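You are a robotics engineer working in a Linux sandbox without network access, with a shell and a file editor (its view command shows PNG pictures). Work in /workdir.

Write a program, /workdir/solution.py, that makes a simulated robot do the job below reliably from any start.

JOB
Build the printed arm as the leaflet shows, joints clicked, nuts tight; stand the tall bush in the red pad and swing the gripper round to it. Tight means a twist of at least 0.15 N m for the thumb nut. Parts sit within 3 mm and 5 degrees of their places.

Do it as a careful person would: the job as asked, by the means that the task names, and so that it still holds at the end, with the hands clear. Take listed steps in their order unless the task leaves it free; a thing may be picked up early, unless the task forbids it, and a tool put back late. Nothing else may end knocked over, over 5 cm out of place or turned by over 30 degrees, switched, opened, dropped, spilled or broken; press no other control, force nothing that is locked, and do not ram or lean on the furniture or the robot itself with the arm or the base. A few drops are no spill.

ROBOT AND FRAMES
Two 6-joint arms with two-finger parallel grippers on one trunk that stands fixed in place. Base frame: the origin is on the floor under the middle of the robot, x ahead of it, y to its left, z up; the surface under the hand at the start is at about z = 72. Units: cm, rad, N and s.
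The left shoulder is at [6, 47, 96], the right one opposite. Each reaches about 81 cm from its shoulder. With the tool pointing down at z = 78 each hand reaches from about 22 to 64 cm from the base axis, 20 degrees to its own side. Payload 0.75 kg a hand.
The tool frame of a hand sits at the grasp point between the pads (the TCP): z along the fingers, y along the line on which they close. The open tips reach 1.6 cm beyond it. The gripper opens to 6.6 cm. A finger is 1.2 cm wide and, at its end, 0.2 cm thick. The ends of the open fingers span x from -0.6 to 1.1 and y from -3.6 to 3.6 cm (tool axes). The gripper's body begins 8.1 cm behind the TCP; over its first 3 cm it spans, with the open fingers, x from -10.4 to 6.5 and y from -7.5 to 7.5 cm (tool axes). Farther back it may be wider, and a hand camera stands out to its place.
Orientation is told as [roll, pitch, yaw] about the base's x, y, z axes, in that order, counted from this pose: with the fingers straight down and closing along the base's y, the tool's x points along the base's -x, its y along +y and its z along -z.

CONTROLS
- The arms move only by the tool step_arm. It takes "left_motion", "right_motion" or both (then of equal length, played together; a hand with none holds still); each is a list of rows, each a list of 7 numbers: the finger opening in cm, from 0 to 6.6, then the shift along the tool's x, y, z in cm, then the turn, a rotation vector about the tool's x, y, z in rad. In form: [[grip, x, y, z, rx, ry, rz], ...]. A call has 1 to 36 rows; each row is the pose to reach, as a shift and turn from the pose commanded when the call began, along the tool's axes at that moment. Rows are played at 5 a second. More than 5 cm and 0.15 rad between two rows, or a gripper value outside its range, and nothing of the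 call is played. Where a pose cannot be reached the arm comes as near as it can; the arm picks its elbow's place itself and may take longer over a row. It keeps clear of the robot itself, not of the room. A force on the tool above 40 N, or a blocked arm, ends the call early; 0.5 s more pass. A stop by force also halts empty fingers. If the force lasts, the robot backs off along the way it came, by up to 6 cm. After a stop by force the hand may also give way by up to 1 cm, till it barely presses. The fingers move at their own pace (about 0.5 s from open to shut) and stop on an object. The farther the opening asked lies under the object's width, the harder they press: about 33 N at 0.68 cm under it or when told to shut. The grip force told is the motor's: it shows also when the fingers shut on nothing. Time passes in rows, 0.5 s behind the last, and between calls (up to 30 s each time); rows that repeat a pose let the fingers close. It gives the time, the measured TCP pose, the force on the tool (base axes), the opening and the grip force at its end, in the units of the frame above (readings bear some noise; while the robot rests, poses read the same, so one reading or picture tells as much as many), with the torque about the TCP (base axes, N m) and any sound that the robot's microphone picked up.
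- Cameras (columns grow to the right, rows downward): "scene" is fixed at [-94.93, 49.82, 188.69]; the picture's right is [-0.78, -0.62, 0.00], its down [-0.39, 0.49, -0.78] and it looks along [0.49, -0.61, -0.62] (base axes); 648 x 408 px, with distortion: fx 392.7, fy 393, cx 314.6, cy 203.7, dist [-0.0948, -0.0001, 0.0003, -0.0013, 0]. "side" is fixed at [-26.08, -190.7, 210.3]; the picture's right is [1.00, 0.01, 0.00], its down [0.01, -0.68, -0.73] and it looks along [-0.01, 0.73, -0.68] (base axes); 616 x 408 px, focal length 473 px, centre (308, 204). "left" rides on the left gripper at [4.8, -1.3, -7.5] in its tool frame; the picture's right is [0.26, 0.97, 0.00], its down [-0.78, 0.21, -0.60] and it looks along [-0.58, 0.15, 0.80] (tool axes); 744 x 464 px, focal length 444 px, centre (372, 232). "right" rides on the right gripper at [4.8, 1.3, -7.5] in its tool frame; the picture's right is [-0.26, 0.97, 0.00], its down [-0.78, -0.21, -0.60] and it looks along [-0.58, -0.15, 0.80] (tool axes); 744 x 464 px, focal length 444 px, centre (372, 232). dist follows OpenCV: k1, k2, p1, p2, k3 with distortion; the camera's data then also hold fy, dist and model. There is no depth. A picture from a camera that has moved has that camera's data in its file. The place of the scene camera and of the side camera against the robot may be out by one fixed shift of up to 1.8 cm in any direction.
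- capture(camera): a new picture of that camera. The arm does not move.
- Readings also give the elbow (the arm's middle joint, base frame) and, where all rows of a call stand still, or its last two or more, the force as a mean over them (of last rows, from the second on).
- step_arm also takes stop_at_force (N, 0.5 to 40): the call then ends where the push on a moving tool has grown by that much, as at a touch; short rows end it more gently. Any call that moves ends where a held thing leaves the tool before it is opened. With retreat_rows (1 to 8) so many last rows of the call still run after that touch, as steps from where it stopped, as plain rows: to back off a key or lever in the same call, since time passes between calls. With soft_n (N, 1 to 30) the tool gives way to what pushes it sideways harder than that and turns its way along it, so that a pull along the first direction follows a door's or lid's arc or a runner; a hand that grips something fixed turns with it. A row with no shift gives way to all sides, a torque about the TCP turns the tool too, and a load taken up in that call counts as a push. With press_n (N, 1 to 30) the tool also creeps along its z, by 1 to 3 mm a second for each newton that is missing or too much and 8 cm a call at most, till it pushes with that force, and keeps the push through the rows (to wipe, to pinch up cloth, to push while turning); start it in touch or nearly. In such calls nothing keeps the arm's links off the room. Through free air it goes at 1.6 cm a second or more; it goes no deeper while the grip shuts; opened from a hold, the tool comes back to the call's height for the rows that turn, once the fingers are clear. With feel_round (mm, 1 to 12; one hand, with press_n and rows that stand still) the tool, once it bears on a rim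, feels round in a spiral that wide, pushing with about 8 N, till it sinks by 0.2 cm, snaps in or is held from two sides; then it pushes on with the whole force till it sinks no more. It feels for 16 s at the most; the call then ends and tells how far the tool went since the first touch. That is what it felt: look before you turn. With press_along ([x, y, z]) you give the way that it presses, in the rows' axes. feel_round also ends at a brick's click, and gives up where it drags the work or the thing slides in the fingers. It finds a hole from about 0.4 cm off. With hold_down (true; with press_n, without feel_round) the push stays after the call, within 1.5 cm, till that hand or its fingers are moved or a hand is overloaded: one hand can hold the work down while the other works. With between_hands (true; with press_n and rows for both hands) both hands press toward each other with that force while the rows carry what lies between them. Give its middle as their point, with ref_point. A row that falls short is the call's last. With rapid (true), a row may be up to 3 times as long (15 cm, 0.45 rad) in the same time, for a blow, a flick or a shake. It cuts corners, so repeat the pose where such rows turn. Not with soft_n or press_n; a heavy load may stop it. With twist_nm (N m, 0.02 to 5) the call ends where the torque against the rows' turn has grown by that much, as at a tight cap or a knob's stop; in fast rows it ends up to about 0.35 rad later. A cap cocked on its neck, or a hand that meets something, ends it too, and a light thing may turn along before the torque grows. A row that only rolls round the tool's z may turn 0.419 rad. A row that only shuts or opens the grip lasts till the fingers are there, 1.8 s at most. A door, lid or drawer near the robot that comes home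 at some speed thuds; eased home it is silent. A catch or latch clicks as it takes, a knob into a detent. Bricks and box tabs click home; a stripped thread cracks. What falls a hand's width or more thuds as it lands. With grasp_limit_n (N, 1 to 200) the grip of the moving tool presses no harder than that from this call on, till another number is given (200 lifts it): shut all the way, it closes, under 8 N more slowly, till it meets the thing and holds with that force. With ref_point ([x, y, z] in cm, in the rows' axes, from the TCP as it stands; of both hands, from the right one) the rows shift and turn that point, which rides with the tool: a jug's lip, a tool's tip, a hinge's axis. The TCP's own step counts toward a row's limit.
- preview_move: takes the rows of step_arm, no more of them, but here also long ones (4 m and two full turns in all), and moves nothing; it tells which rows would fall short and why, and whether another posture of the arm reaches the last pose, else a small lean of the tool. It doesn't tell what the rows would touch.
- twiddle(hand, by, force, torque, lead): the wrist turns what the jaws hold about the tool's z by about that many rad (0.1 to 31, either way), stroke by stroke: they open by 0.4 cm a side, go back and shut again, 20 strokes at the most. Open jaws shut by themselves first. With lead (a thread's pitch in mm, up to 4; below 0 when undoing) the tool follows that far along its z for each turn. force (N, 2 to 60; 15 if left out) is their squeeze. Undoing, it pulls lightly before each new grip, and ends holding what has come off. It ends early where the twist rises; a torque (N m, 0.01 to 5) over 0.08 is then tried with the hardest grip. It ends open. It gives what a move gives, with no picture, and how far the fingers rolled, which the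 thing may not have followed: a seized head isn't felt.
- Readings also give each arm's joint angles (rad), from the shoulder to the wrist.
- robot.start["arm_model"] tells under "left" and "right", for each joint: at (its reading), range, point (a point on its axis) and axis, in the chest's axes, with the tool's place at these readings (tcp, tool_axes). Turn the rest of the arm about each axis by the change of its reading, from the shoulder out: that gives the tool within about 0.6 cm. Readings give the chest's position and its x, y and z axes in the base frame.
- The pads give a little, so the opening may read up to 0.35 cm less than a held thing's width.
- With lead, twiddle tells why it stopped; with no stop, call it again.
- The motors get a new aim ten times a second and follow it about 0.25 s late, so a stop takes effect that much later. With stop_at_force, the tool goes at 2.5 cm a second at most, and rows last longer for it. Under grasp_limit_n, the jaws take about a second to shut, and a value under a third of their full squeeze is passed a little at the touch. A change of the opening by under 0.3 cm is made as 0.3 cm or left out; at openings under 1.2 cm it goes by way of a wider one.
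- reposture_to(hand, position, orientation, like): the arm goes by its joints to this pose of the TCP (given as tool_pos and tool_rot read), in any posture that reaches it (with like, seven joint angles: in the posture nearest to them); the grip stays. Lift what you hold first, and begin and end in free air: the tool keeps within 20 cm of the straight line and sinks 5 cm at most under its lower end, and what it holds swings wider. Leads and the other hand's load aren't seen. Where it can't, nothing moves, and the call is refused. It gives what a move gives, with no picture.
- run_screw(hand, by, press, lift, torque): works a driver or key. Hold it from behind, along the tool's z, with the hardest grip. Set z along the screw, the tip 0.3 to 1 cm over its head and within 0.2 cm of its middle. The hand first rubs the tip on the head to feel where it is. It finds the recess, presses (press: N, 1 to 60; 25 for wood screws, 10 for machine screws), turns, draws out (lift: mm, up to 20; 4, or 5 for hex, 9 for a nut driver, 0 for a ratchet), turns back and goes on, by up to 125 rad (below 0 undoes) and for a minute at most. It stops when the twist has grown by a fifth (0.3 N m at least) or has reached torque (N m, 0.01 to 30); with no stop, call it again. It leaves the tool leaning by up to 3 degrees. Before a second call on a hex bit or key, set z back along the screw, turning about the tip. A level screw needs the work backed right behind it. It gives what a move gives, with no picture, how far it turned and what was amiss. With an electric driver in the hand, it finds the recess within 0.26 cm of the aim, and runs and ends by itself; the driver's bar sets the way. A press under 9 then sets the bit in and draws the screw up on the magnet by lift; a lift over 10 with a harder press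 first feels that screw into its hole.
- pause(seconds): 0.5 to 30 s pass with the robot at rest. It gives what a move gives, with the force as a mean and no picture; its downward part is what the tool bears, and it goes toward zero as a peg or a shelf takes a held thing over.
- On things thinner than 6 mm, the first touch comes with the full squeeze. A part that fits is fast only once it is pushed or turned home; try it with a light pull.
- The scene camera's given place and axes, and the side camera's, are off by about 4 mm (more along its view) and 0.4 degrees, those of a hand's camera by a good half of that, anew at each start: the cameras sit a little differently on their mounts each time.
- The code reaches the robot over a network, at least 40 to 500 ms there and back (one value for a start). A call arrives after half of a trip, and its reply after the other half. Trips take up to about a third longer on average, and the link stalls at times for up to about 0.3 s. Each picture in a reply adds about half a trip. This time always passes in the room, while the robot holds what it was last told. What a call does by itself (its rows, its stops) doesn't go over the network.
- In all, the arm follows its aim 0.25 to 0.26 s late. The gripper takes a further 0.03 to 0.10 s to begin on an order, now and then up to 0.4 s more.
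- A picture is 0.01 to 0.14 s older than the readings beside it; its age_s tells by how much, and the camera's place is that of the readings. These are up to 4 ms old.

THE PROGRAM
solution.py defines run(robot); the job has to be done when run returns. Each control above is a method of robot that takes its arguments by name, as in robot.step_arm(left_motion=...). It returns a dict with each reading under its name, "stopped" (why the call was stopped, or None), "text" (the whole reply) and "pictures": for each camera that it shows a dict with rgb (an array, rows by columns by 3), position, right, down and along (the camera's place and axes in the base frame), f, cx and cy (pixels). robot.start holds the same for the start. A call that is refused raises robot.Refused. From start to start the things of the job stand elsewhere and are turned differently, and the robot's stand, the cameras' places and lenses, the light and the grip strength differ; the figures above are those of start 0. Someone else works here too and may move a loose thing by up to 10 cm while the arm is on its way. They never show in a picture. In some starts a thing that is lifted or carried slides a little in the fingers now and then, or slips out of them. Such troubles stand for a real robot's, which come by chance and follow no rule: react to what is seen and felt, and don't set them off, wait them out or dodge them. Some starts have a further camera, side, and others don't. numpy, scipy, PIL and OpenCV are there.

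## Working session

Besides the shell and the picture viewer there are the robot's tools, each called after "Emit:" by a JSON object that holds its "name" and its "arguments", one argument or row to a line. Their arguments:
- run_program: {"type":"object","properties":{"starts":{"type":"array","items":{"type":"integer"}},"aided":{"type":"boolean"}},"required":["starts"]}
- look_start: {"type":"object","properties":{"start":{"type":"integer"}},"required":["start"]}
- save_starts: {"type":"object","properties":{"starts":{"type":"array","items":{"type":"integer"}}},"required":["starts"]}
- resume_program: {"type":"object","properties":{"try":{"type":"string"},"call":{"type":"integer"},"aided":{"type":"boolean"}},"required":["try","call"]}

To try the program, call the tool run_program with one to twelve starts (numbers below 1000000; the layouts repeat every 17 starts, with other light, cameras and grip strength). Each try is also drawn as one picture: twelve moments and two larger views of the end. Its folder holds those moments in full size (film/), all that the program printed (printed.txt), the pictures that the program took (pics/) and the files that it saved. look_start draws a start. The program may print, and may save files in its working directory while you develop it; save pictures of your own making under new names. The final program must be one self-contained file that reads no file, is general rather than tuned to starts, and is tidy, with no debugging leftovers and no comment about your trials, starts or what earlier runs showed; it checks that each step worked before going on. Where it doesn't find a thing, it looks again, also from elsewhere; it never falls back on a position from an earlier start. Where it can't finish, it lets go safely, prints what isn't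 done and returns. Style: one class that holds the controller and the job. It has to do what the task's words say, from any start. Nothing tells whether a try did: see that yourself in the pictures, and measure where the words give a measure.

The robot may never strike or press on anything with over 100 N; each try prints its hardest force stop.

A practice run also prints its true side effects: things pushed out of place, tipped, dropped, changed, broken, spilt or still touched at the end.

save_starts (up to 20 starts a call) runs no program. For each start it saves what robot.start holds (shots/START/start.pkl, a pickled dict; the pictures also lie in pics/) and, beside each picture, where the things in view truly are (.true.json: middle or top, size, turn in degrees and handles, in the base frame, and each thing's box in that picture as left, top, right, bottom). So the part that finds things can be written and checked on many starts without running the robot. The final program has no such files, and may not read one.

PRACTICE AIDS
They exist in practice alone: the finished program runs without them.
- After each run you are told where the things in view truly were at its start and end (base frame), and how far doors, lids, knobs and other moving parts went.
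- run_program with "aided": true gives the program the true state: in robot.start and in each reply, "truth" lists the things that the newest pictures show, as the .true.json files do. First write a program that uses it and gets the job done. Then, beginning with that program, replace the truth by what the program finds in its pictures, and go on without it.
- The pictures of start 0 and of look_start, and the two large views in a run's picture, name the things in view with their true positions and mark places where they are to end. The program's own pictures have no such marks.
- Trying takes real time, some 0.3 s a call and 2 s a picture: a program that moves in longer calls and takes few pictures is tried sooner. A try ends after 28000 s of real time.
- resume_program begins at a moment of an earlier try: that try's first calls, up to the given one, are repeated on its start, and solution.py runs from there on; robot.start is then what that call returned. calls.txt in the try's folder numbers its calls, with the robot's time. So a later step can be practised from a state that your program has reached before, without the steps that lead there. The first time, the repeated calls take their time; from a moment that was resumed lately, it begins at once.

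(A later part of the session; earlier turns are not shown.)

```bash
cd /workdir; ls; ls dev src runs; wc -l src/*.py; cat mk.sh; cat src/p1.py
```

```text
crop.py
dev
lab.py
mk.sh
mont.py
pics
runs
shots
solution.py
src
start0
v
dev:
ba.py
ba0.pkl
ba1.pkl
ba2.pkl
ba3.pkl
camu.py
du.py
e10.py
e3.py
e4.py
e5.py
geo.py
hand_try.py
lib0.py
models0.py
off.py
plot.py
t1.py
t10.py
t11.py
t12.py
t13.py
t2.py
t20.py
t21.py
t22.py
t23.py
t24.py
t3.py
t4.py
t5.py
t6.py
t7.py
t8.py
t9.py

runs:
002_start2
003_start0
004_start0
005_start0
006_start1
007_start0
007_start20
008_start0
009_start17
009_start18
009_start19
009_start21
009_start22
009_start23
010_start24
010_start25
010_start26
010_start27
010_start28
010_start29
010_start30
010_start31
010_start32
010_start33

src:
p1.py
p2.py
p3.py
p4.py
p5.py
  468 src/p1.py
  282 src/p2.py
  248 src/p3.py
  159 src/p4.py
  176 src/p5.py
 1333 total
#!/bin/bash
# mk.sh extra... : builds solution.py from src + extras
cd /workdir; cat src/p[0-9].py "$@" > solution.py; python -c "import ast;ast.parse(open('solution.py').read())"; wc -l solution.py
"""Build the printed arm, stand the bush in the red pad and swing the gripper round to it.

Units are cm, rad and N. A pose is a 4x4 matrix; a twist is a shift and a turn, six numbers.
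One Kalman filter holds the poses of all things and the errors of both arms. It is fed by
matching the edges of solid models in the pictures of the two hand cameras.
"""
from functools import lru_cache
from itertools import product
from types import SimpleNamespace as Record

import cv2
import numpy as np
from numpy.linalg import norm
from scipy.linalg import block_diag
from scipy.ndimage import binary_fill_holes
from scipy.spatial import ConvexHull
from scipy.spatial.transform import Rotation

X, Y, Z = np.eye(3)
HERE = np.eye(4)
PI = np.pi
TABLE = 72.0
OPEN = 6.6
OTHER = {"left": "right", "right": "left"}


# ------------------------------------------------------------------ rigid motions

def turn(vector):
    pose = np.eye(4)
    pose[:3, :3] = cv2.Rodrigues(np.asarray(vector, float))[0]
    return pose


def shift(x=0.0, y=0.0, z=0.0):
    pose = np.eye(4)
    pose[:3, 3] = x, y, z
    return pose


def frame(x, y, z, origin):
    pose = shift(*origin)
    pose[:3, :3] = Rotation.from_matrix(np.array([x, y, z]).T).as_matrix()
    return pose


def inverse(pose):
    return np.linalg.inv(pose)


def carry(pose, points):
    """Points moved by one pose, or by each of a stack of poses."""
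    origin = pose[..., None, :3, 3] if pose.ndim > 2 else pose[:3, 3]
    return np.asarray(points, float) @ np.swapaxes(pose[..., :3, :3], -1, -2) + origin


def pose_of(twist):
    return shift(*twist[:3]) @ turn(twist[3:])


def twist_of(pose):
    return np.r_[pose[:3, 3], Rotation.from_matrix(pose[:3, :3]).as_rotvec()]


def adjoint(pose):
    """The matrix that takes a twist in a pose's own axes to the frame that the pose counts from."""
    axes = pose[:3, :3]
    return np.block([[axes, np.cross(pose[:3, 3], axes.T).T], [np.zeros((3, 3)), axes]])


def blend(first, last, share):
    return first @ pose_of(share * twist_of(inverse(first) @ last))


def bearing(vector):
    return np.arctan2(vector[1], vector[0])


def wrap(angle):
    return (angle + PI) % (2 * PI) - PI


def unit(vectors):
    return vectors / (norm(vectors, axis=-1, keepdims=True) + 1e-12)


def thin(items, most):
    """At most so many of the items, evenly picked."""
    return items if len(items) <= most else items[np.linspace(0, len(items) - 1, most).astype(int)]


# ------------------------------------------------------------------ solids

def rounded(*circles):
    """The outline round circles (x, y, radius) that are given anticlockwise."""
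    circles = np.array(circles, float)
    gap = np.roll(circles, -1, 0) - circles
    normal = np.arctan2(gap[:, 1], gap[:, 0]) - np.arccos(-gap[:, 2] / np.hypot(gap[:, 0], gap[:, 1]))
    points = []
    for (x, y, radius), start, end in zip(circles, np.roll(normal, 1), normal):
        span = (end - start) % (2 * PI)
        angles = start + np.linspace(0, span, int(span / 0.27) + 2 if radius else 1)
        points += [(x + radius * np.cos(a), y + radius * np.sin(a)) for a in angles]
    return np.array(points)


def box(x0, x1, y0, y1, r=0.0):
    return rounded((x1 - r, y0 + r, r), (x1 - r, y1 - r, r), (x0 + r, y1 - r, r), (x0 + r, y0 + r, r))


def disc(x, y, radius, flat=None):
    """A circle; with flat, a D that is cut off so far above its middle."""
    if flat is None:
        angles = np.arange(20) * PI / 10
    else:
        cut = np.arccos(flat / radius)
        angles = PI / 2 + np.linspace(cut, 2 * PI - cut, 16)
    return np.c_[x + radius * np.cos(angles), y + radius * np.sin(angles)]


def block(xs, ys, zs):
    return list(product(xs, ys, zs))


def spread(start, end, spacing):
    count = max(1, round(norm(end - start) / spacing))
    return start + (np.arange(count)[:, None] + 0.5) / count * (end - start)


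def edge(start, end, first, second, smooth=False, pose=HERE):
    """Rows along an edge: point, direction, the normals of its two faces, and whether it is smooth."""
    start, end = carry(pose, [start, end])
    points = spread(start, end, 0.17)
    rest = np.r_[unit(end - start), pose[:3, :3] @ first, pose[:3, :3] @ second, smooth]
    return np.c_[points, np.tile(rest, (len(points), 1))]


def sides(outline, level):
    """The start, end and outward normal of each side of an outline that lies at a level."""
    ring = np.c_[outline, np.full(len(outline), level)]
    ahead = np.roll(ring, -1, 0)
    return ring, ahead, np.cross(unit(ahead - ring), Z)


def solid(prisms=(), holes=(), plain=(), hulls=(), marks=()):
    """A rigid body of convex pieces.

    prisms are (outline, bottom, top[, pose]); their edges are looked for in pictures, and so are
    the rims of holes (outline, level, side) and the marks (start, end, normal). plain prisms and
    hulls (lists of corners) only take up room.
    """
    pieces, edges = [np.array(corners, float) for corners in hulls], [np.zeros((0, 13))]
    for number, (outline, bottom, top, *pose) in enumerate([*prisms, *plain]):
        pose = pose[0] if pose else HERE
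        (low, low_next, normals), (high, high_next, _) = sides(outline, bottom), sides(outline, top)
        pieces.append(carry(pose, np.r_[low, high]))
        for i, normal in enumerate(normals if number < len(prisms) else ()):
            edges += [edge(low[i], low_next[i], -Z, normal, False, pose),
                      edge(high[i], high_next[i], Z, normal, False, pose),
                      edge(low[i], high[i], normals[i - 1], normal, normals[i - 1] @ normal > 0.9, pose)]
    planes, skin = [], []
    for corners in pieces:
        hull = ConvexHull(corners)
        planes.append(hull.equations[np.unique(hull.equations.round(4) + 0.0, axis=0, return_index=True)[1]])
        pairs = {tuple(sorted(pair)) for a, b, c in hull.simplices for pair in ((a, b), (b, c), (a, c))}
        skin += [corners] + [spread(corners[a], corners[b], 0.3) for a, b in sorted(pairs)]
    corners, skin = np.concatenate(pieces), np.concatenate(skin)
    centre = (corners.min(0) + corners.max(0)) / 2
    radius = norm(corners - centre, axis=1).max()
    grid = np.floor(skin / np.clip(radius / 12, 0.3, 1.0))
    body = Record(pieces=pieces, corners=corners, centre=centre, radius=radius, planes=np.concatenate(planes),
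                  starts=np.cumsum([0] + [len(p) for p in planes[:-1]]),
                  skin=skin[np.unique(grid, axis=0, return_index=True)[1]])
    edges = np.concatenate(edges)
    rims = [edge(a, b, side * Z, side * Z) for outline, level, side in holes for a, b, _ in zip(*sides(outline, level))]
    lines = [edge(a, b, normal, normal) for a, b, normal in marks]
    body.edges = np.concatenate([edges[real_edges(body, edges)], *rims, *lines])
    return body


def real_edges(body, edges):
    """False for the seams between pieces and for edges that are buried."""
    point, first, second = edges[:, :3], 0.03 * edges[:, 6:9], 0.03 * edges[:, 9:12]
    square = (np.abs(np.sum(first * second, 1)) < 2e-4)[:, None]
    steps = first - second * square, second - first * square, first + second
    a, b, c = (distance(body, point + step) < -1e-3 for step in steps)
    return ~(a | b) | (c & (a != b))


def distance(body, points):
    """A lower bound of each point's distance from a body; below zero inside it."""
    heights = points @ body.planes[:, :3].T + body.planes[:, 3]
    return np.maximum.reduceat(heights, body.starts, axis=-1).min(-1)


def gaps(first, poses, second, enough):
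    """The room between two bodies for a stack of poses of the first in the second's frame."""
    room = np.full(len(poses), float(enough))
    for body, other, placed in ((first, second, poses), (second, first, inverse(poses))):
        near = np.flatnonzero(distance(other, carry(placed, [body.centre])[:, 0]) < body.radius + enough)
        points = carry(placed[near], body.skin)
        low, high = other.corners.min(0) - enough, other.corners.max(0) + enough
        which, index = np.nonzero(np.all((points > low) & (points < high), -1))
        np.minimum.at(room, near[which], distance(other, points[which, index]))
    return room


def hides(body, points, eye, margin=0.0):
    """Whether a body stands between the eye and each point; all count in the body's frame."""
    hidden = np.zeros(len(points), bool)
    sight = unit(points - eye)
    near = np.flatnonzero(norm(np.cross(sight, body.centre - eye), axis=1) < body.radius + margin)
    height = points[near] @ body.planes[:, :3].T + body.planes[:, 3] - margin
    rise = body.planes[:, :3] @ eye + body.planes[:, 3] - margin - height
    crossing = -height / np.where(np.abs(rise) < 1e-9, 1e-9, rise)
    enter = np.maximum.reduceat(np.where(rise < 0, crossing, -np.inf), body.starts, axis=1)
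    leave = np.minimum.reduceat(np.where(rise >= 0, crossing, np.inf), body.starts, axis=1)
    least = 0.06 / norm(eye - points[near], axis=1, keepdims=True)
    hidden[near] = np.any(np.maximum(enter, least) < np.minimum(leave, 1), 1)
    return hidden


def outline_from(body, eye, most):
    """The edge rows of a body that show from a point in its frame."""
    edges = body.edges
    sight = unit(eye - edges[:, :3])
    first, second = np.sum(sight * edges[:, 6:9], 1) > 0, np.sum(sight * edges[:, 9:12], 1) > 0
    facing = np.where(edges[:, 12] > 0, first != second, first | second)
    edges = thin(edges[facing & (np.abs(np.sum(sight * edges[:, 3:6], 1)) < 0.95)], most)
    return edges[~hides(body, edges[:, :3] + 0.008 * (edges[:, 6:9] + edges[:, 9:12]), eye)]


# ------------------------------------------------------------------ pictures

FEWEST = 15
HUES = {"table": (0, 0), "cream": (0.26, 0), "grey": (0.22, 0.18), "blue": (-0.22, 0.7),
        "orange": (0.8, -0.58), "brass": (0.42, -0.95), "red": (1.3, 0.15), "olive": (0.1, -0.7)}


def view_of(picture):
    """A picture made ready for matching: its edges, and its colours judged against the table's."""
    smooth = cv2.GaussianBlur(np.asarray(picture["rgb"], np.float32), (0, 0), 0.9)
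    gx, gy = (cv2.Scharr(smooth, cv2.CV_32F, *order, scale=1 / 32) for order in ((1, 0), (0, 1)))
    tensor = np.dstack([np.einsum("ijk,ijk->ij", a, b) for a, b in ((gx, gx), (gx, gy), (gy, gy))])
    return Record(smooth=smooth, tensor=tensor, fields={}, colours=None, focus=picture["f"],
                  grain=max(0.6, float(np.sqrt(np.median(tensor[::3, ::3, 0] + tensor[::3, ::3, 2])))),
                  centre=np.array([picture["cx"], picture["cy"]]) - 0.5, size=np.array(smooth.shape[1::-1]),
                  told=frame(picture["right"], picture["down"], picture["along"], picture["position"]))


def colours_of(view):
    """A mask for each colour that the parts have."""
    if view.colours is None:
        light = view.smooth + 4
        hue = np.log(light[..., ::2] / light[..., 1:2])
        green = np.all(np.abs(hue - [-0.25, -0.17]) < [0.14, 0.14], -1) & (light[..., 1] > 50)
        enough = green.sum() > 3000
        hue -= np.median(hue[green], 0) if enough else np.float32([-0.23, -0.16])
        level = np.median(light[..., 1][green]) if enough else 135
        nearest = np.argmin([(hue[..., 0] - a) ** 2 + (hue[..., 1] - b) ** 2 for a, b in HUES.values()], 0)
        masks = {name: nearest == number for number, name in enumerate(HUES)}
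        dull = masks["table"] | masks["grey"] | masks["cream"]
        masks["black"] = (masks["grey"] & (light[..., 1] < 0.7 * level)) | (dull & (light[..., 1] < 0.3 * level))
        masks["cream"] |= light[..., 0] > 240
        masks["brass"] |= masks["olive"]
        masks["metal"] = masks["grey"] | masks["black"] | masks["brass"] | (dull & (light[..., 0] > 1.25 * level))
        masks["grey"] = (masks["grey"] & (light[..., 1] > 0.35 * level)) | (light[..., 2] > 240)
        view.colours = masks
    return view.colours


def project(view, points):
    """The pixels of points that are given in the camera's frame."""
    return view.centre + view.focus * points[..., :2] / np.maximum(points[..., 2:], 0.1)


def within(view, pixels, border=3):
    return np.all((pixels > border) & (pixels < view.size - 1 - border), -1)


def sample(view, image, pixels, *layer):
    column, row = np.moveaxis(np.clip(pixels + 0.5, 0, view.size - 1).astype(int), -1, 0)
    return image[(*layer, row, column)]


def contrast(view, tensor, nx, ny):
    """How steep the picture is across a normal, and how clearly that is an edge (0 to 1)."""
    across = np.maximum(tensor[..., 0] * nx * nx + 2 * tensor[..., 1] * nx * ny + tensor[..., 2] * ny * ny, 0)
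    along = np.maximum(tensor[..., 0] + tensor[..., 2] - across, 0)
    strength = np.maximum(np.sqrt(across) - 1.5 * np.sqrt(along) - 1.2 * view.grain, 0)
    return np.sqrt(across), strength / (strength + 3 * view.grain + 2)


def nearness(view, pixels, normals, reach=1):
    """For each pixel, whether an edge with about that normal runs within reach (0 to 1)."""
    if 0 not in view.fields:
        view.fields[0] = [contrast(view, view.tensor, float(np.cos(a)), float(np.sin(a)))[1] for a in np.arange(8) * PI / 8]
    if reach not in view.fields:
        patch = np.ones((2 * reach + 1, 2 * reach + 1))
        view.fields[reach] = np.array([cv2.GaussianBlur(cv2.dilate(a, patch), (0, 0), 0.5 + reach) for a in view.fields[0]])
    layer = np.round(np.arctan2(normals[..., 1], normals[..., 0]) * 8 / PI).astype(int) % 8
    return sample(view, view.fields[reach], pixels, layer)


def match(view, pixels, normals, blur):
    """For each edge point, how far off along its normal the picture's edge is, and a weight."""
    steps = np.arange(-int(2.5 * blur) - 2, int(2.5 * blur) + 3.0)
    places = (pixels[:, None] + steps[:, None] * normals[:, None]).astype(np.float32)
    tensor = cv2.remap(view.tensor, places, None, cv2.INTER_LINEAR, borderMode=cv2.BORDER_REPLICATE)
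    steep, clear = contrast(view, tensor, normals[:, :1], normals[:, 1:])
    before, here, after = steep[:, :-2], steep[:, 1:-1], steep[:, 2:]
    peak = (here >= before) & (here > after)
    offsets = steps[1:-1] + peak * 0.5 * (before - after) / np.minimum(before - 2 * here + after, -1e-6)
    likely = peak * clear[:, 1:-1] * np.exp(-0.5 * (offsets / blur) ** 2)
    best = np.argmax(likely, 1)[:, None]
    return np.take_along_axis(offsets, best, 1)[:, 0], np.take_along_axis(likely, best, 1)[:, 0]


def edge_terms(view, pose, edges):
    """Pixels and normals of the edges of a body at a pose in the camera's frame, and how far
    each would move along its normal for a twist of the body in its own axes."""
    points = carry(pose, edges[:, :3])
    plane = np.cross(points, edges[:, 3:6] @ pose[:3, :3].T)
    plane /= norm(plane[:, :2], axis=1, keepdims=True) + 1e-9
    pull = (plane * view.focus / np.maximum(points[:, 2:], 1)) @ pose[:3, :3]
    return project(view, points), plane[:, :2], np.c_[pull, np.cross(edges[:, :3], pull)]


def information(pose, edges, rates, weights):
    """The information on a body's twist in weighted edges, and the matrix that turns their offsets into a pull.

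    The edges' errors are alike for the most part, so there is a floor under what any number of them tells.
    """
    weighted = rates.T * weights * 2 / (1 + len(edges) / 60)
    middle = carry(pose, edges[:, :3].mean(0))
    axes = adjoint(inverse(pose) @ shift(*middle))
    floor = axes * np.square([0.01, 0.01, 0.003 * middle[2], 0.004, 0.004, 0.002]) @ axes.T
    weighted = np.linalg.solve(np.eye(6) + weighted @ rates @ floor, weighted)
    return weighted @ rates, weighted


def evidence(view, pose, edges, blur):
    """What a picture says of a twist of a body: information, pull, and how well the edges fit."""
    pixels, normals, rates = edge_terms(view, pose, edges)
    offsets, weights = match(view, pixels, normals, blur)
    info, pulling = information(pose, edges, rates, weights / blur ** 2)
    return info, pulling @ offsets, weights.mean()


def anchored(doubt, pose, point, sigma):
    """What is left of the doubt in a body's pose when it is known where a point of it shows."""
    sight = unit(carry(pose, point))
    across = (np.eye(3) - np.outer(sight, sight)) @ pose[:3, :3] @ adjoint(shift(*-point))[:3]
    return doubt - doubt @ across.T @ np.linalg.solve(across @ doubt @ across.T + sigma ** 2 * np.eye(3), across @ doubt)


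def best_twist(view, pose, edges, doubt):
    """Searches the three ways in which a body's outline is most in doubt."""
    pixels, normals, rates = edge_terms(view, pose, edges)
    values, vectors = np.linalg.eigh(doubt)
    root = vectors * np.sqrt(np.maximum(values, 0))
    _, sizes, ways = np.linalg.svd(rates @ root / np.sqrt(len(rates)), full_matrices=False)
    reach = 1 if sizes[0] < 10 else 3
    counts = np.minimum(np.ceil(3 * sizes[:3] / (1 + 0.8 * reach)), [30, 24, 5]).astype(int)
    grid = np.array(np.meshgrid(*[np.linspace(-3, 3, 2 * n + 1) for n in counts])).reshape(3, -1).T
    grid = grid[norm(grid, axis=1) < 3.3]
    flows = [project(view, carry(pose @ pose_of(0.01 * root @ way), edges[:, :3])) - pixels for way in ways[:3]]
    moved = np.float32(pixels) + np.tensordot(np.float32(grid), 100 * np.float32(flows), 1)
    merit = np.where(within(view, moved), nearness(view, moved, normals, reach), 0.2).mean(1)
    return root @ ways[:3].T @ grid[np.argmax(merit - 0.008 * np.sum(grid ** 2, 1))]


def fit(view, pose, shown, doubt):
    """Fits a body to a picture, from a pose in the camera's frame that is in doubt by a covariance.

    shown gives the body's visible edges for a pose. The result holds the fitted pose, what the
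    picture says of a twist from there, and a score from 0 to 1.
    """
    edges, twist = shown(pose), np.zeros(6)
    if len(edges) < FEWEST:
        return None
    rates = edge_terms(view, pose, edges)[2]
    scatter = np.sqrt(np.mean(np.sum(rates @ doubt * rates, 1)))
    if scatter > 1.5:
        twist = best_twist(view, pose, thin(edges, 90), doubt)
    for blur in (7, 5, 4, 3.5, 2.5, 2, 1.5, 1.2, 1, 1)[0 if scatter > 25 else 1 if scatter > 8 else 4:]:
        if blur in (4, 2.5, 1.2):
            edges = shown(pose @ pose_of(twist))
            if len(edges) < FEWEST:
                return None
        info, pull, _ = evidence(view, pose @ pose_of(twist), edges, blur)
        twist = doubt @ np.linalg.solve(np.eye(6) + info @ doubt, pull + info @ twist)
    info, pull, score = evidence(view, pose @ pose_of(twist), edges, 1)
    return Record(pose=pose @ pose_of(twist), info=info, pull=pull, score=score, edges=edges, scatter=scatter,
                  surprise=np.sqrt(twist @ np.linalg.solve(doubt + 1e-10 * np.eye(6), twist)))


def tint(view, kind, poses):
    """For a stack of poses in the camera's frame: the share of a thing that is in sight, and the
    share of that which has the right colour (of its worst colour)."""
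    shares, sighted = [], []
    for colour, points in kind.colours.items():
        pixels = project(view, carry(poses, points))
        sighted.append(within(view, pixels) & sample(view, view.free, pixels))
        right = sighted[-1] & sample(view, colours_of(view)[colour], pixels)
        shares.append((right.sum(1) + 0.5) / (sighted[-1].sum(1) + 0.5))
    return np.concatenate(sighted, 1).mean(1), np.min(shares, 0)


def guesses(view, camera, kind, rest, most=6):
    """Poses on the table at which a thing of a kind may rest, by colour first and then by edges."""
    step, colour = kind.step, next(iter(kind.colours))
    spot, inward = carry(rest, kind.spot), inverse(camera)
    ground = np.dstack(np.meshgrid(np.arange(18, 85, step), np.arange(-55, 55, step), TABLE + spot[2])).reshape(-1, 3)
    pixels = project(view, carry(inward, ground))
    mask = binary_fill_holes(cv2.medianBlur(np.uint8(colours_of(view)[colour] & view.free & view.unclaimed), 5))
    ground = ground[within(view, pixels) & sample(view, mask, pixels) & (unit(ground - camera[:3, 3])[:, 2] < -0.55)]
    found = []
    for yaw in [0] if kind.round else np.linspace(0, 2 * PI, int(2 * PI * kind.body.radius / step / 1.5), endpoint=False):
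        poses = np.tile(turn(yaw * Z) @ shift(*-spot) @ rest, (len(ground), 1, 1))
        poses[:, :3, 3] += ground
        poses = inward @ poses
        sighted, right = tint(view, kind, poses)
        passed = (sighted >= max(0.65, kind.sighted - 0.1)) & (right > 0.72)
        poses, right = poses[passed], right[passed]
        cells = np.floor(poses[:, :3, 3] / 8) @ [1, 100, 10000]
        for cell in np.unique(cells):
            group = poses[cells == cell]
            middle = group[len(group) // 2]
            edges = outline_from(kind.body, inverse(middle)[:3, 3], 90)
            if len(edges) < FEWEST:
                continue
            pixels = project(view, carry(group, edges[:, :3]))
            near = nearness(view, pixels, edge_terms(view, middle, edges)[1], 1 if step < 0.45 else 3)
            merit = np.where(within(view, pixels) & sample(view, view.free, pixels), near, 0.25).mean(1)
            merit *= right[cells == cell]
            found += [(merit[i], group[i]) for i in np.argsort(-merit)[:4 if kind.round else 1]]
    best = []
    for _, pose in sorted(found, key=lambda guess: -guess[0]):
        corners = carry(pose, kind.body.corners)
        if len(best) < most and all(norm(corners - carry(p, kind.body.corners), axis=1).max() > 4 * step for p in best):
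            best.append(pose)
    return best


def silhouette(view, body, pose):
    drawn = np.zeros(view.size[::-1], np.uint8)
    for corners in body.pieces:
        points = carry(pose, corners)
        if points[:, 2].min() > 0.5:
            cv2.fillConvexPoly(drawn, cv2.convexHull(np.int32(project(view, points).round())), 1)
    return drawn


def grown(drawn, margin):
    return cv2.dilate(drawn, np.ones((2 * margin + 1, 2 * margin + 1))) > 0


def stands_out(view, kind, pose):
    """Three shares: of a thing in clear sight, of its silhouette in its colours, and of bare table round it."""
    drawn, masks = silhouette(view, kind.body, pose), colours_of(view)
    inside = ~grown(1 - drawn, 2) & view.free
    ring = grown(drawn, 5) & ~grown(drawn, 2)
    bare = ring & view.free & view.unclaimed
    coloured = np.any([masks[colour] for colour in kind.colours], 0)
    framed = within(view, project(view, carry(pose, kind.body.skin))).mean()
    return (framed * view.free[ring].sum() / (ring.sum() + 1), coloured[inside].sum() / (inside.sum() + 5),
            masks["table"][bare].sum() / (bare.sum() + 20))
```

```bash
cd /workdir; cat src/p2.py
```

```text
# ------------------------------------------------------------------ the robot

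UPPER_ARM, FOREARM, HAND, ELBOW_SET = 30.594, 30.0, 19.97, 0.1974
TIP = np.array([0.34, 0.0, 1.61])
LOWEST = np.array([-2.9, -1.7, 0.42, -2.95, 0.2, -2.95])
HIGHEST = np.array([2.9, 1.15, 3.0, 2.95, 2.1, 2.95])
ARM_ERRORS = np.r_[np.full(6, 0.035), 0, 0.025, 0.025, 0.02, 0.02, 0]
WANDER = np.array([0.2, 0.2, 0.2, 0.01, 0.01, 0.01])
MOUNT = np.array([0.14, 0.14, 0.3, 0.004, 0.004, 0.004])
FRICTION = np.array([0.004, 0.012, 0.010, 0.003, 0.003, 0.003])
TRIFLE = np.array([0, 0.005, 0.008, 0, 0, 0])
DROOP = np.array([0, -0.005, -0.003, 0, -0.008, 0])
TRAVEL = np.array([1, 1, 1, 0.6, 0.6, 0.6])
JAW_HULLS = [block((-0.15, 0.83), (0, 0.25), [1.61]) + block((-2.25, 2.05), (0.56, 2.72), [-4.3]),
             block((-2.25, 2.3), (0.5, 2.7), [-4.3]) + block((-2.9, 2.8), (0.5, 2.9), (-5.2, -8.1))]
JAW_LINES = [((-0.14, 0, 1.614), (0.83, 0, 1.614)), ((-0.14, 0, 1.614), (-1.784, 0.441, -3)),
             ((0.83, 0.25, 1.614), (1.778, 2.179, -3))]
PLATFORM = solid(hulls=[block((10, 21), (-64, 64), (74, 84))])
LINK = solid(hulls=[block((-3.2, 3.2), (-3.2, 3.2), (-FOREARM, 3.2))])


def spins(angles, axis):
    poses = np.tile(HERE, (len(angles), 1, 1))
    poses[:, :3, :3] = Rotation.from_rotvec(np.outer(angles, axis)).as_matrix()
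    return poses


def chain(shoulder, joints):
    """For a stack of joint angles, the frames behind each of the six joints, and the tool's."""
    q = np.atleast_2d(joints).T
    waist = shift(*shoulder) @ spins(q[0], Z)
    upper = waist @ spins(q[1] + ELBOW_SET, Y)
    elbow = upper @ shift(z=UPPER_ARM) @ spins(q[2] - ELBOW_SET, Y)
    fore = elbow @ shift(z=FOREARM) @ spins(q[3], Z)
    wrist = fore @ spins(q[4], Y)
    hand = wrist @ spins(q[5], Z)
    return waist, upper, elbow, fore, wrist, hand, hand @ shift(z=HAND)


def forward(shoulder, joints):
    return chain(shoulder, joints)[-1][0]


def jacobian(shoulder, joints):
    """The twist in the base frame for a turn of each joint, as columns."""
    frames = [pose[0] for pose in chain(shoulder, joints)]
    axes = [pose[:3, column] for pose, column in zip(frames, (2, 1, 1, 2, 1, 2))]
    return np.array([np.r_[np.cross(pose[:3, 3], axis), axis] for pose, axis in zip(frames, axes)]).T


def levers(shoulder, joints):
    """How hard the hand's weight pulls on each joint, from -1 to 1."""
    columns = jacobian(shoulder, joints)
    middle = carry(forward(shoulder, joints), -10 * Z)
    return (columns[2] + np.cross(columns[3:].T, middle)[:, 2]) / [60, 60, 40, 10, 10, 10]


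def tool_reading(reply, hand):
    pose = shift(*reply[hand + "_tool_pos"])
    pose[:3, :3] = Rotation.from_euler("xyz", reply[hand + "_tool_rot"]).as_matrix() * [-1, 1, -1]
    return pose


def joint_reading(reply, hand):
    side = -1 if hand == "left" else 1
    return np.delete(reply[hand + "_joint angles"], 2) * [side, 1, 1, side, 1, side]


def densify(corners, step):
    """Joint angles along straight lines through corners."""
    corners = np.array(corners)
    legs = [np.linspace(a, b, 2 + int(norm((b - a) * TRAVEL) / step))[1:] for a, b in zip(corners, corners[1:])]
    return np.concatenate([corners[:1], *legs])


def backward(shoulder, pose, like=None):
    """The joint angles for a pose of the tool, with the wrist bent the way it is in like."""
    x, y, z = pose[:3, 3] - HAND * pose[:3, 2] - shoulder
    span = np.clip(norm([x, y, z]), 10, UPPER_ARM + FOREARM - 1e-3)
    lean, waist = np.arctan2(np.hypot(x, y), z), np.arctan2(y, x)
    upper = lean - np.arccos((UPPER_ARM ** 2 + span ** 2 - FOREARM ** 2) / (2 * UPPER_ARM * span))
    fore = lean + np.arccos((FOREARM ** 2 + span ** 2 - UPPER_ARM ** 2) / (2 * FOREARM * span))
    rest = (turn(waist * Z) @ turn(fore * Y))[:3, :3].T @ pose[:3, :3]
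    wrist = np.array([bearing(rest[:, 2]), np.arccos(np.clip(rest[2, 2], -1, 1)), np.arctan2(rest[2, 1], -rest[2, 0])])
    if like is not None:
        both = [like[3:] + wrap(angles - like[3:]) for angles in (wrist, wrist * [1, -1, 1] + [PI, 0, PI])]
        wrist = min(both, key=lambda angles: norm(angles - like[3:]))
    return np.r_[waist, upper - ELBOW_SET, fore - upper + ELBOW_SET, wrist]


def slack(joints):
    """How far the nearest joint is from its limit, from full stretch or from a straight wrist."""
    return min(np.min(joints - LOWEST), np.min(HIGHEST - joints))


def pointing(azimuth, tilt, roll=0.0):
    """The tool's axes when it leans from straight down toward an azimuth; unrolled, the camera is below."""
    return turn(azimuth * Z) @ turn((PI - tilt) * Y) @ turn(roll * Z)


def parked(hand):
    side = 1 if hand == "left" else -1
    return shift(36, 30 * side, 104) @ pointing(-0.5 * side, 0.35)


@lru_cache(maxsize=None)
def jaws(opening):
    both = [np.array([1, side, 1]) for side in (1, -1)]
    lines = [(*(np.add(line, Y * opening / 2) * mirror), -Z) for line in JAW_LINES for mirror in both]
    return solid(hulls=[np.add(hull, Y * opening / 2) * mirror for hull in JAW_HULLS for mirror in both], marks=lines)


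@lru_cache(maxsize=None)
def palm(hand):
    side = 1.3 if hand == "right" else -1.3
    bracket = [(x, y, z) for x, z in ((-9, -9.4), (-10.6, -11.8), (-6, -15), (-2, -14.6), (-2, -12)) for y in (-3, 3)]
    return solid(hulls=[block((-2.4, 2.4), (-7.5, 7.5), (-10.4, -7.9)), block((-3.2, 3.2), (-3.2, 3.2), (-20, -10)),
                        block((2.4, 6.5), (side - 1.2, side + 1.2), (-9.5, -7.2)), bracket])


# ------------------------------------------------------------------ the things

ON_TABLE = np.array([1.5, 1.5, 0.02, 0.003, 0.003, 0.3])
GOOD = 0.3
FRONT = turn(X * PI / 2)
PAD = (7.13, -11.71)


def pegs(level):
    return [(disc(-0.9, 0, 0.5), level, level + 1.13), (disc(1.0, 0, 0.35), level, level + 1.13)]


def link(root, end, x, y, peg):
    return solid([(rounded((0, 0, root), (x, y, end)), 0, 1.2), (disc(x, y, 0.49, 0.31), 1.2, peg)],
                 [(disc(0, 0, 0.525, 0.33), level, side) for level, side in ((1.2, 1), (0, -1))])


def bracket_walls():
    spans = [((1.9, 3.1), (-2.6, -2.0), 5.4), ((1.9, 3.1), (-1.44, 2.6), 5.4),
             ((2.55, 3.1), (-2.0, -1.44), 5.4), ((1.9, 2.55), (-2.0, -1.44), 3.6)]
    return [(box(*sorted(np.multiply(xs, side)), *ys), 0, top) for xs, ys, top in spans for side in (1, -1)]


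def kind(body, colours, count=1, rests=(HERE,), round_=False, sighted=0.95, filled=0.85, bare=0.85, score=0.48):
    """A sort of thing: its colour (or points for each of its colours), the ways in which it can
    rest on the table, and the share of it that has to be in sight for it to be recognised."""
    if isinstance(colours, str):
        inner = np.concatenate([0.65 * piece + 0.35 * piece.mean(0) for piece in body.pieces if np.ptp(piece, axis=0).min() > 0.9])
        colours = {colours: thin(inner, 24)}
    colours = {colour: np.array(points, float) for colour, points in colours.items()}
    return Record(body=body, colours=colours, spot=next(iter(colours.values())).mean(0),
                  step=np.clip(body.radius / 20, 0.25, 1.0), count=count, rests=rests, round=round_, sighted=sighted, filled=filled, bare=bare, score=score)


def kind_of(name):
    return name.rstrip(" 12")


CORNERS = list(product((-7.5, 4.6), (-2.8, 2.8)))
NUT = solid([(disc(0, 0, 1.07), 0.4, 1.4)], [(disc(0, 0, 0.32), 1.4, 1)], [(disc(0, 0, 0.8), 0, 0.4)])
KINDS = {
    "stand": kind(solid(
        [(box(-9, 6, -3.85, 3.85), -1.53, -1), (box(-9, 6, -3.85, 3.85), -11.95, -11.43),
         (disc(*PAD, 1.9), -11.6, -11.17), (rounded((*PAD, 2.2), (4.67, -3.18, 1.24)), -11.95, -11.6),
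         (disc(0, 0, 1.72), -8.9, -4.35)],
        [(disc(*PAD, 1.165), -11.17, 1)] + [(disc(x, y, 0.41), -0.95, 1) for x, y in CORNERS],
        [(disc(0, 0, 1.85), -4.35, -1.53)] + [(disc(x, y, 0.8), -11.43, -1.53) for x, y in CORNERS]),
        {"red": np.c_[disc(*PAD, 1.55)[::2], np.full(10, -11.17)],
         "metal": [(6.3, -8.7, -11.6), (5.6, -6, -11.6), *block((-6, -2, 3), (-2, 2), [-1])]},
        rests=[shift(z=11.95)], sighted=0.6, bare=0.55, score=0.45),
    "hub": kind(solid(
        [(rounded((3.7, 0, 1), (0, 0, 2.3), (-3.7, 0, 1), (0, -1e-4, 2.3)), -0.82, 0),
         (disc(3.7, 0, 0.25), 0, 2.2), (disc(-3.7, 0, 0.25), 0, 2.2), (disc(0, -1.75, 0.25), 0, 0.97)]),
        {"metal": block((-2, 2), (-0.5, 0.5), [0])}, score=0.35),
    "leaflet": kind(solid(
        hulls=[block((-18.8, 18.8), (0, 18.7), [0]) + block((-18.8, 18.8), [13], [26.6])],
        marks=[((-18.8, 0, 0), (18.8, 0, 0), -Y)] + [((x, 0, 0), (x, 6.5, 13.3), -Y) for x in (-18.8, 18.8)]),
        {"table": block(np.linspace(-16, 16, 9), [-1], [0]), "grey": block(np.linspace(-17.5, 17.5, 11), [0.3], [0.6])},
        sighted=0.15, bare=0.7, score=0.65),
    "foot": kind(solid(
        [(box(-4.85, 4.85, -2.26, 2.26, 1.3), 0, 1.2), *pegs(1.2)],
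        [(hole, level, side) for hole in (disc(3.7, 0, 0.335), disc(-3.7, 0, 0.335), disc(0, -1.75, 0.3))
         for level, side in ((1.2, 1), (0, -1))]), "cream"),
    "column": kind(solid(
        [(box(-1.9, 1.9, -1.2, 1.2), 0, 8), *pegs(8)], [(disc(-0.9, 0, 0.53), 0, -1), (disc(1, 0, 0.38), 0, -1)]), "cream"),
    "bracket": kind(solid(
        [(box(-1.9, 1.9, -2.6, 2.6), 0, 1.76), *bracket_walls(),
         (disc(2.5, 0.42, 0.25), 5.4, 7.25), (disc(-2.5, 0.42, 0.25), 5.4, 7.25)]), "cream", score=0.43),
    "motor": kind(solid(
        [(disc(0, 0, 1.85), -2.85, 0, FRONT), (disc(0, 0, 1.72), -6.83, -2.85, FRONT),
         (box(-2.5, 2.5, 0.1, 1.85), 0, 0.5, FRONT), (box(-1.85, 1.85, -1.8, 0.1), 0, 0.5, FRONT),
         (disc(0, 0, 0.79), 0.5, 1.49, FRONT), (disc(0, 0, 0.49, 0.31), 1.49, 2.54, FRONT)]),
        {"brass": block((-0.3, 0.3), [-1.2], [0.3]), "metal": block((-1, 1), (1, 3.5, 6), [0])},
        rests=[shift(z=1.88) @ turn(-0.025 * X)], filled=0.65, score=0.4),
    "clamp": kind(solid(
        [(box(-3.4, 3.4, -1.09, 1.09, 0.6), 0, 1)],
        [(disc(x, 0, 0.365), level, side) for x in (2.5, -2.5) for level, side in ((1, 1), (0, -1))]), "blue"),
    "brass nut": kind(NUT, "brass", 2, round_=True),
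    "black nut": kind(NUT, "black", 2, round_=True),
    "upper arm": kind(link(2.0, 1.4, 9.5, -2, 3.12), "cream"),
    "forearm": kind(link(1.5, 1.2, 2.5, -12.2, 2.2), "cream"),
    "cap": kind(solid([(disc(0, 0, 1.2), 0, 1.32)]), "blue", round_=True),
    "body": kind(solid(
        [(rounded((0, 0, 1.2), (-2.5, -1.4, 0.39), (-2.5, -2.6, 0.39), (2.5, -2.6, 0.39), (2.5, -1.4, 0.39)), 0, 1.2),
         (disc(2.1, -2, 0.39, 0.2), 1.2, 2.22), (disc(-2.1, -2, 0.39, 0.2), 1.2, 2.22)],
        [(disc(0, 0, 0.525, 0.33), level, side) for level, side in ((1.2, 1), (0, -1))]), "orange"),
    "finger": kind(solid(
        [(rounded((0, 0, 0.79), (-0.2, -6.24, 0.15), (0.2, -6.24, 0.15)), 0, 1.2)],
        [(disc(0, 0, 0.43, 0.235), level, side) for level, side in ((1.2, 1), (0, -1))]), "black", 2),
    "bush": kind(solid([(disc(0, 0, 1.055), 0, 3.58)], [(disc(0, 0, 0.615), 3.58, 1)]), "grey", round_=True),
}
HUB_START = turn(0.262 * Z)



# Where a thing can be gripped: x, y, the height of the fingertips' lowest corner, the direction in
# which the jaws close (None: any), the width, and a cost.
HANDLES = {
    "foot": [(0, 0, 0.25, PI / 2, 4.52, 0), (-0.9, 0, 1.4, None, 1.0, 2)],
    "column": [(0, 0, 5.6, PI / 2, 2.4, 0), (0, 0, 5.6, 0, 3.8, 0.2), (-0.9, 0, 8.2, None, 1.0, 3)],
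    "bracket": [(0, 0, 0.3, PI / 2, 5.2, 0), (2.5, 0, 3.6, 0, 1.2, 2), (-2.5, 0, 3.6, 0, 1.2, 2),
                (2.5, 0.42, 5.9, None, 0.5, 4), (-2.5, 0.42, 5.9, None, 0.5, 4)],
    "motor": [(0, -1.15, -0.6, 0, 1.58, 0), (0, 2.0, -0.9, 0, 3.7, 0)],
    "clamp": [(0, 0, 0.18, PI / 2, 2.18, 0)],
    "brass nut": [(0, 0, 0.4, None, 2.14, 0)],
    "black nut": [(0, 0, 0.4, None, 2.14, 0)],
    "upper arm": [(0, 0, 0.2, 1.363, 4.0, 0), (9.5, -2, 1.6, None, 0.9, 4)],
    "forearm": [(0, 0, 0.2, 0.202, 3.0, 0)],
    "cap": [(0, 0, 0.25, None, 2.4, 0)],
    "body": [(0, -0.9, 0.2, PI / 2, 4.2, 0), (0, -2, 0.2, 0, 5.78, 3)],
    "finger": [(0, 0, 0.2, 0, 1.58, 0)],
    "bush": [(0, 0, 1.8, None, 2.11, 0)],
}

# The leaflet's steps: a part, what it goes on, its seat there, and how far above the seat it comes free.
STEPS = [
    ("foot", "hub", HERE, 2.35),
    ("brass nut", "foot", shift(3.7, 0, 1.2), 1.15),
    ("brass nut", "foot", shift(-3.7, 0, 1.2), 1.15),
    ("column", "foot", shift(0, 0, 1.2), 1.3),
    ("bracket", "column", shift(0, 0, 8), 1.3),
    ("motor", "bracket", shift(0, -1.47, 3.6), 3.7),
    ("clamp", "bracket", shift(0, 0.42, 5.45), 1.95),
    ("black nut", "clamp", shift(2.5, 0, 1), 0.95),
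    ("black nut", "clamp", shift(-2.5, 0, 1), 0.95),
    ("upper arm", "motor", shift(0, -1.5, 0) @ FRONT, 1.2),
    ("forearm", "upper arm", shift(9.5, -2, 1.2), 2.1),
    ("cap", "upper arm", shift(9.5, -2, 2.4), 0.9),
    ("body", "forearm", shift(2.5, -12.2, 1.2), 1.2),
    ("finger", "body", shift(2.1, -2, 1.2), 1.2),
    ("finger", "body", shift(-2.1, -2, 1.2), 1.2),
    ("bush", "stand", shift(*PAD, -11.6), 0.45),
]
PINCH = np.array([0.34, 0, 1.1])


@lru_cache(maxsize=None)
def grasps_of(kind_):
    """The ways to hold a thing, each with the tool's pose in the thing's frame."""
    body, found = KINDS[kind_].body, []
    for x, y, low, closing, width, cost in HANDLES[kind_]:
        azimuths = np.arange(18) * PI / 9 if closing is None else (closing + PI / 2, closing - PI / 2)
        ways = list(product(azimuths, np.radians([0, 10, 20, 28, 35, 42, 48, 55, 62, 70, 80]), (0, PI)))
        poses = np.array([shift(x, y, low + 0.5 * (np.cos(tilt) + np.sin(tilt))) @ pointing(azimuth, tilt, roll) @ shift(*-PINCH)
                          for azimuth, tilt, roll in ways])
        clear = gaps(jaws(round(width + 0.3, 1)), poses, body, 0.1) > 0.06
        clear &= np.minimum(gaps(palm("left"), poses, body, 0.7), gaps(palm("right"), poses, body, 0.7)) > 0.6
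        found += [Record(pose=pose, width=width, cost=cost, tilt=tilt, roll=roll, opening=min(OPEN, width + 1.8))
                  for pose, (_, tilt, roll), good in zip(poses, ways, clear) if good]
    return found


def twins(kind_):
    """The turns after which a thing looks the same."""
    count = 18 if KINDS[kind_].round else 2 if kind_ == "clamp" else 1
    return [turn(2 * PI * n / count * Z) for n in range(count)]


NAMES = [f"{name} {n + 1}" if sort.count > 1 else name for name, sort in KINDS.items() for n in range(sort.count)]
# The spots on the table that the left camera surveys, with the hand's azimuth and tilt; the right mirrors them.
SURVEY = [(44, 3, 0.3, 0.1), (33, 8, 0, -0.1), (33, 26, 0, -0.1), (48, 28, 0, 0), (50, 16, 0, 0.05), (60, 14, 0.6, 0.15)]
APPROACH, HOVER = 6.0, 2.0
```

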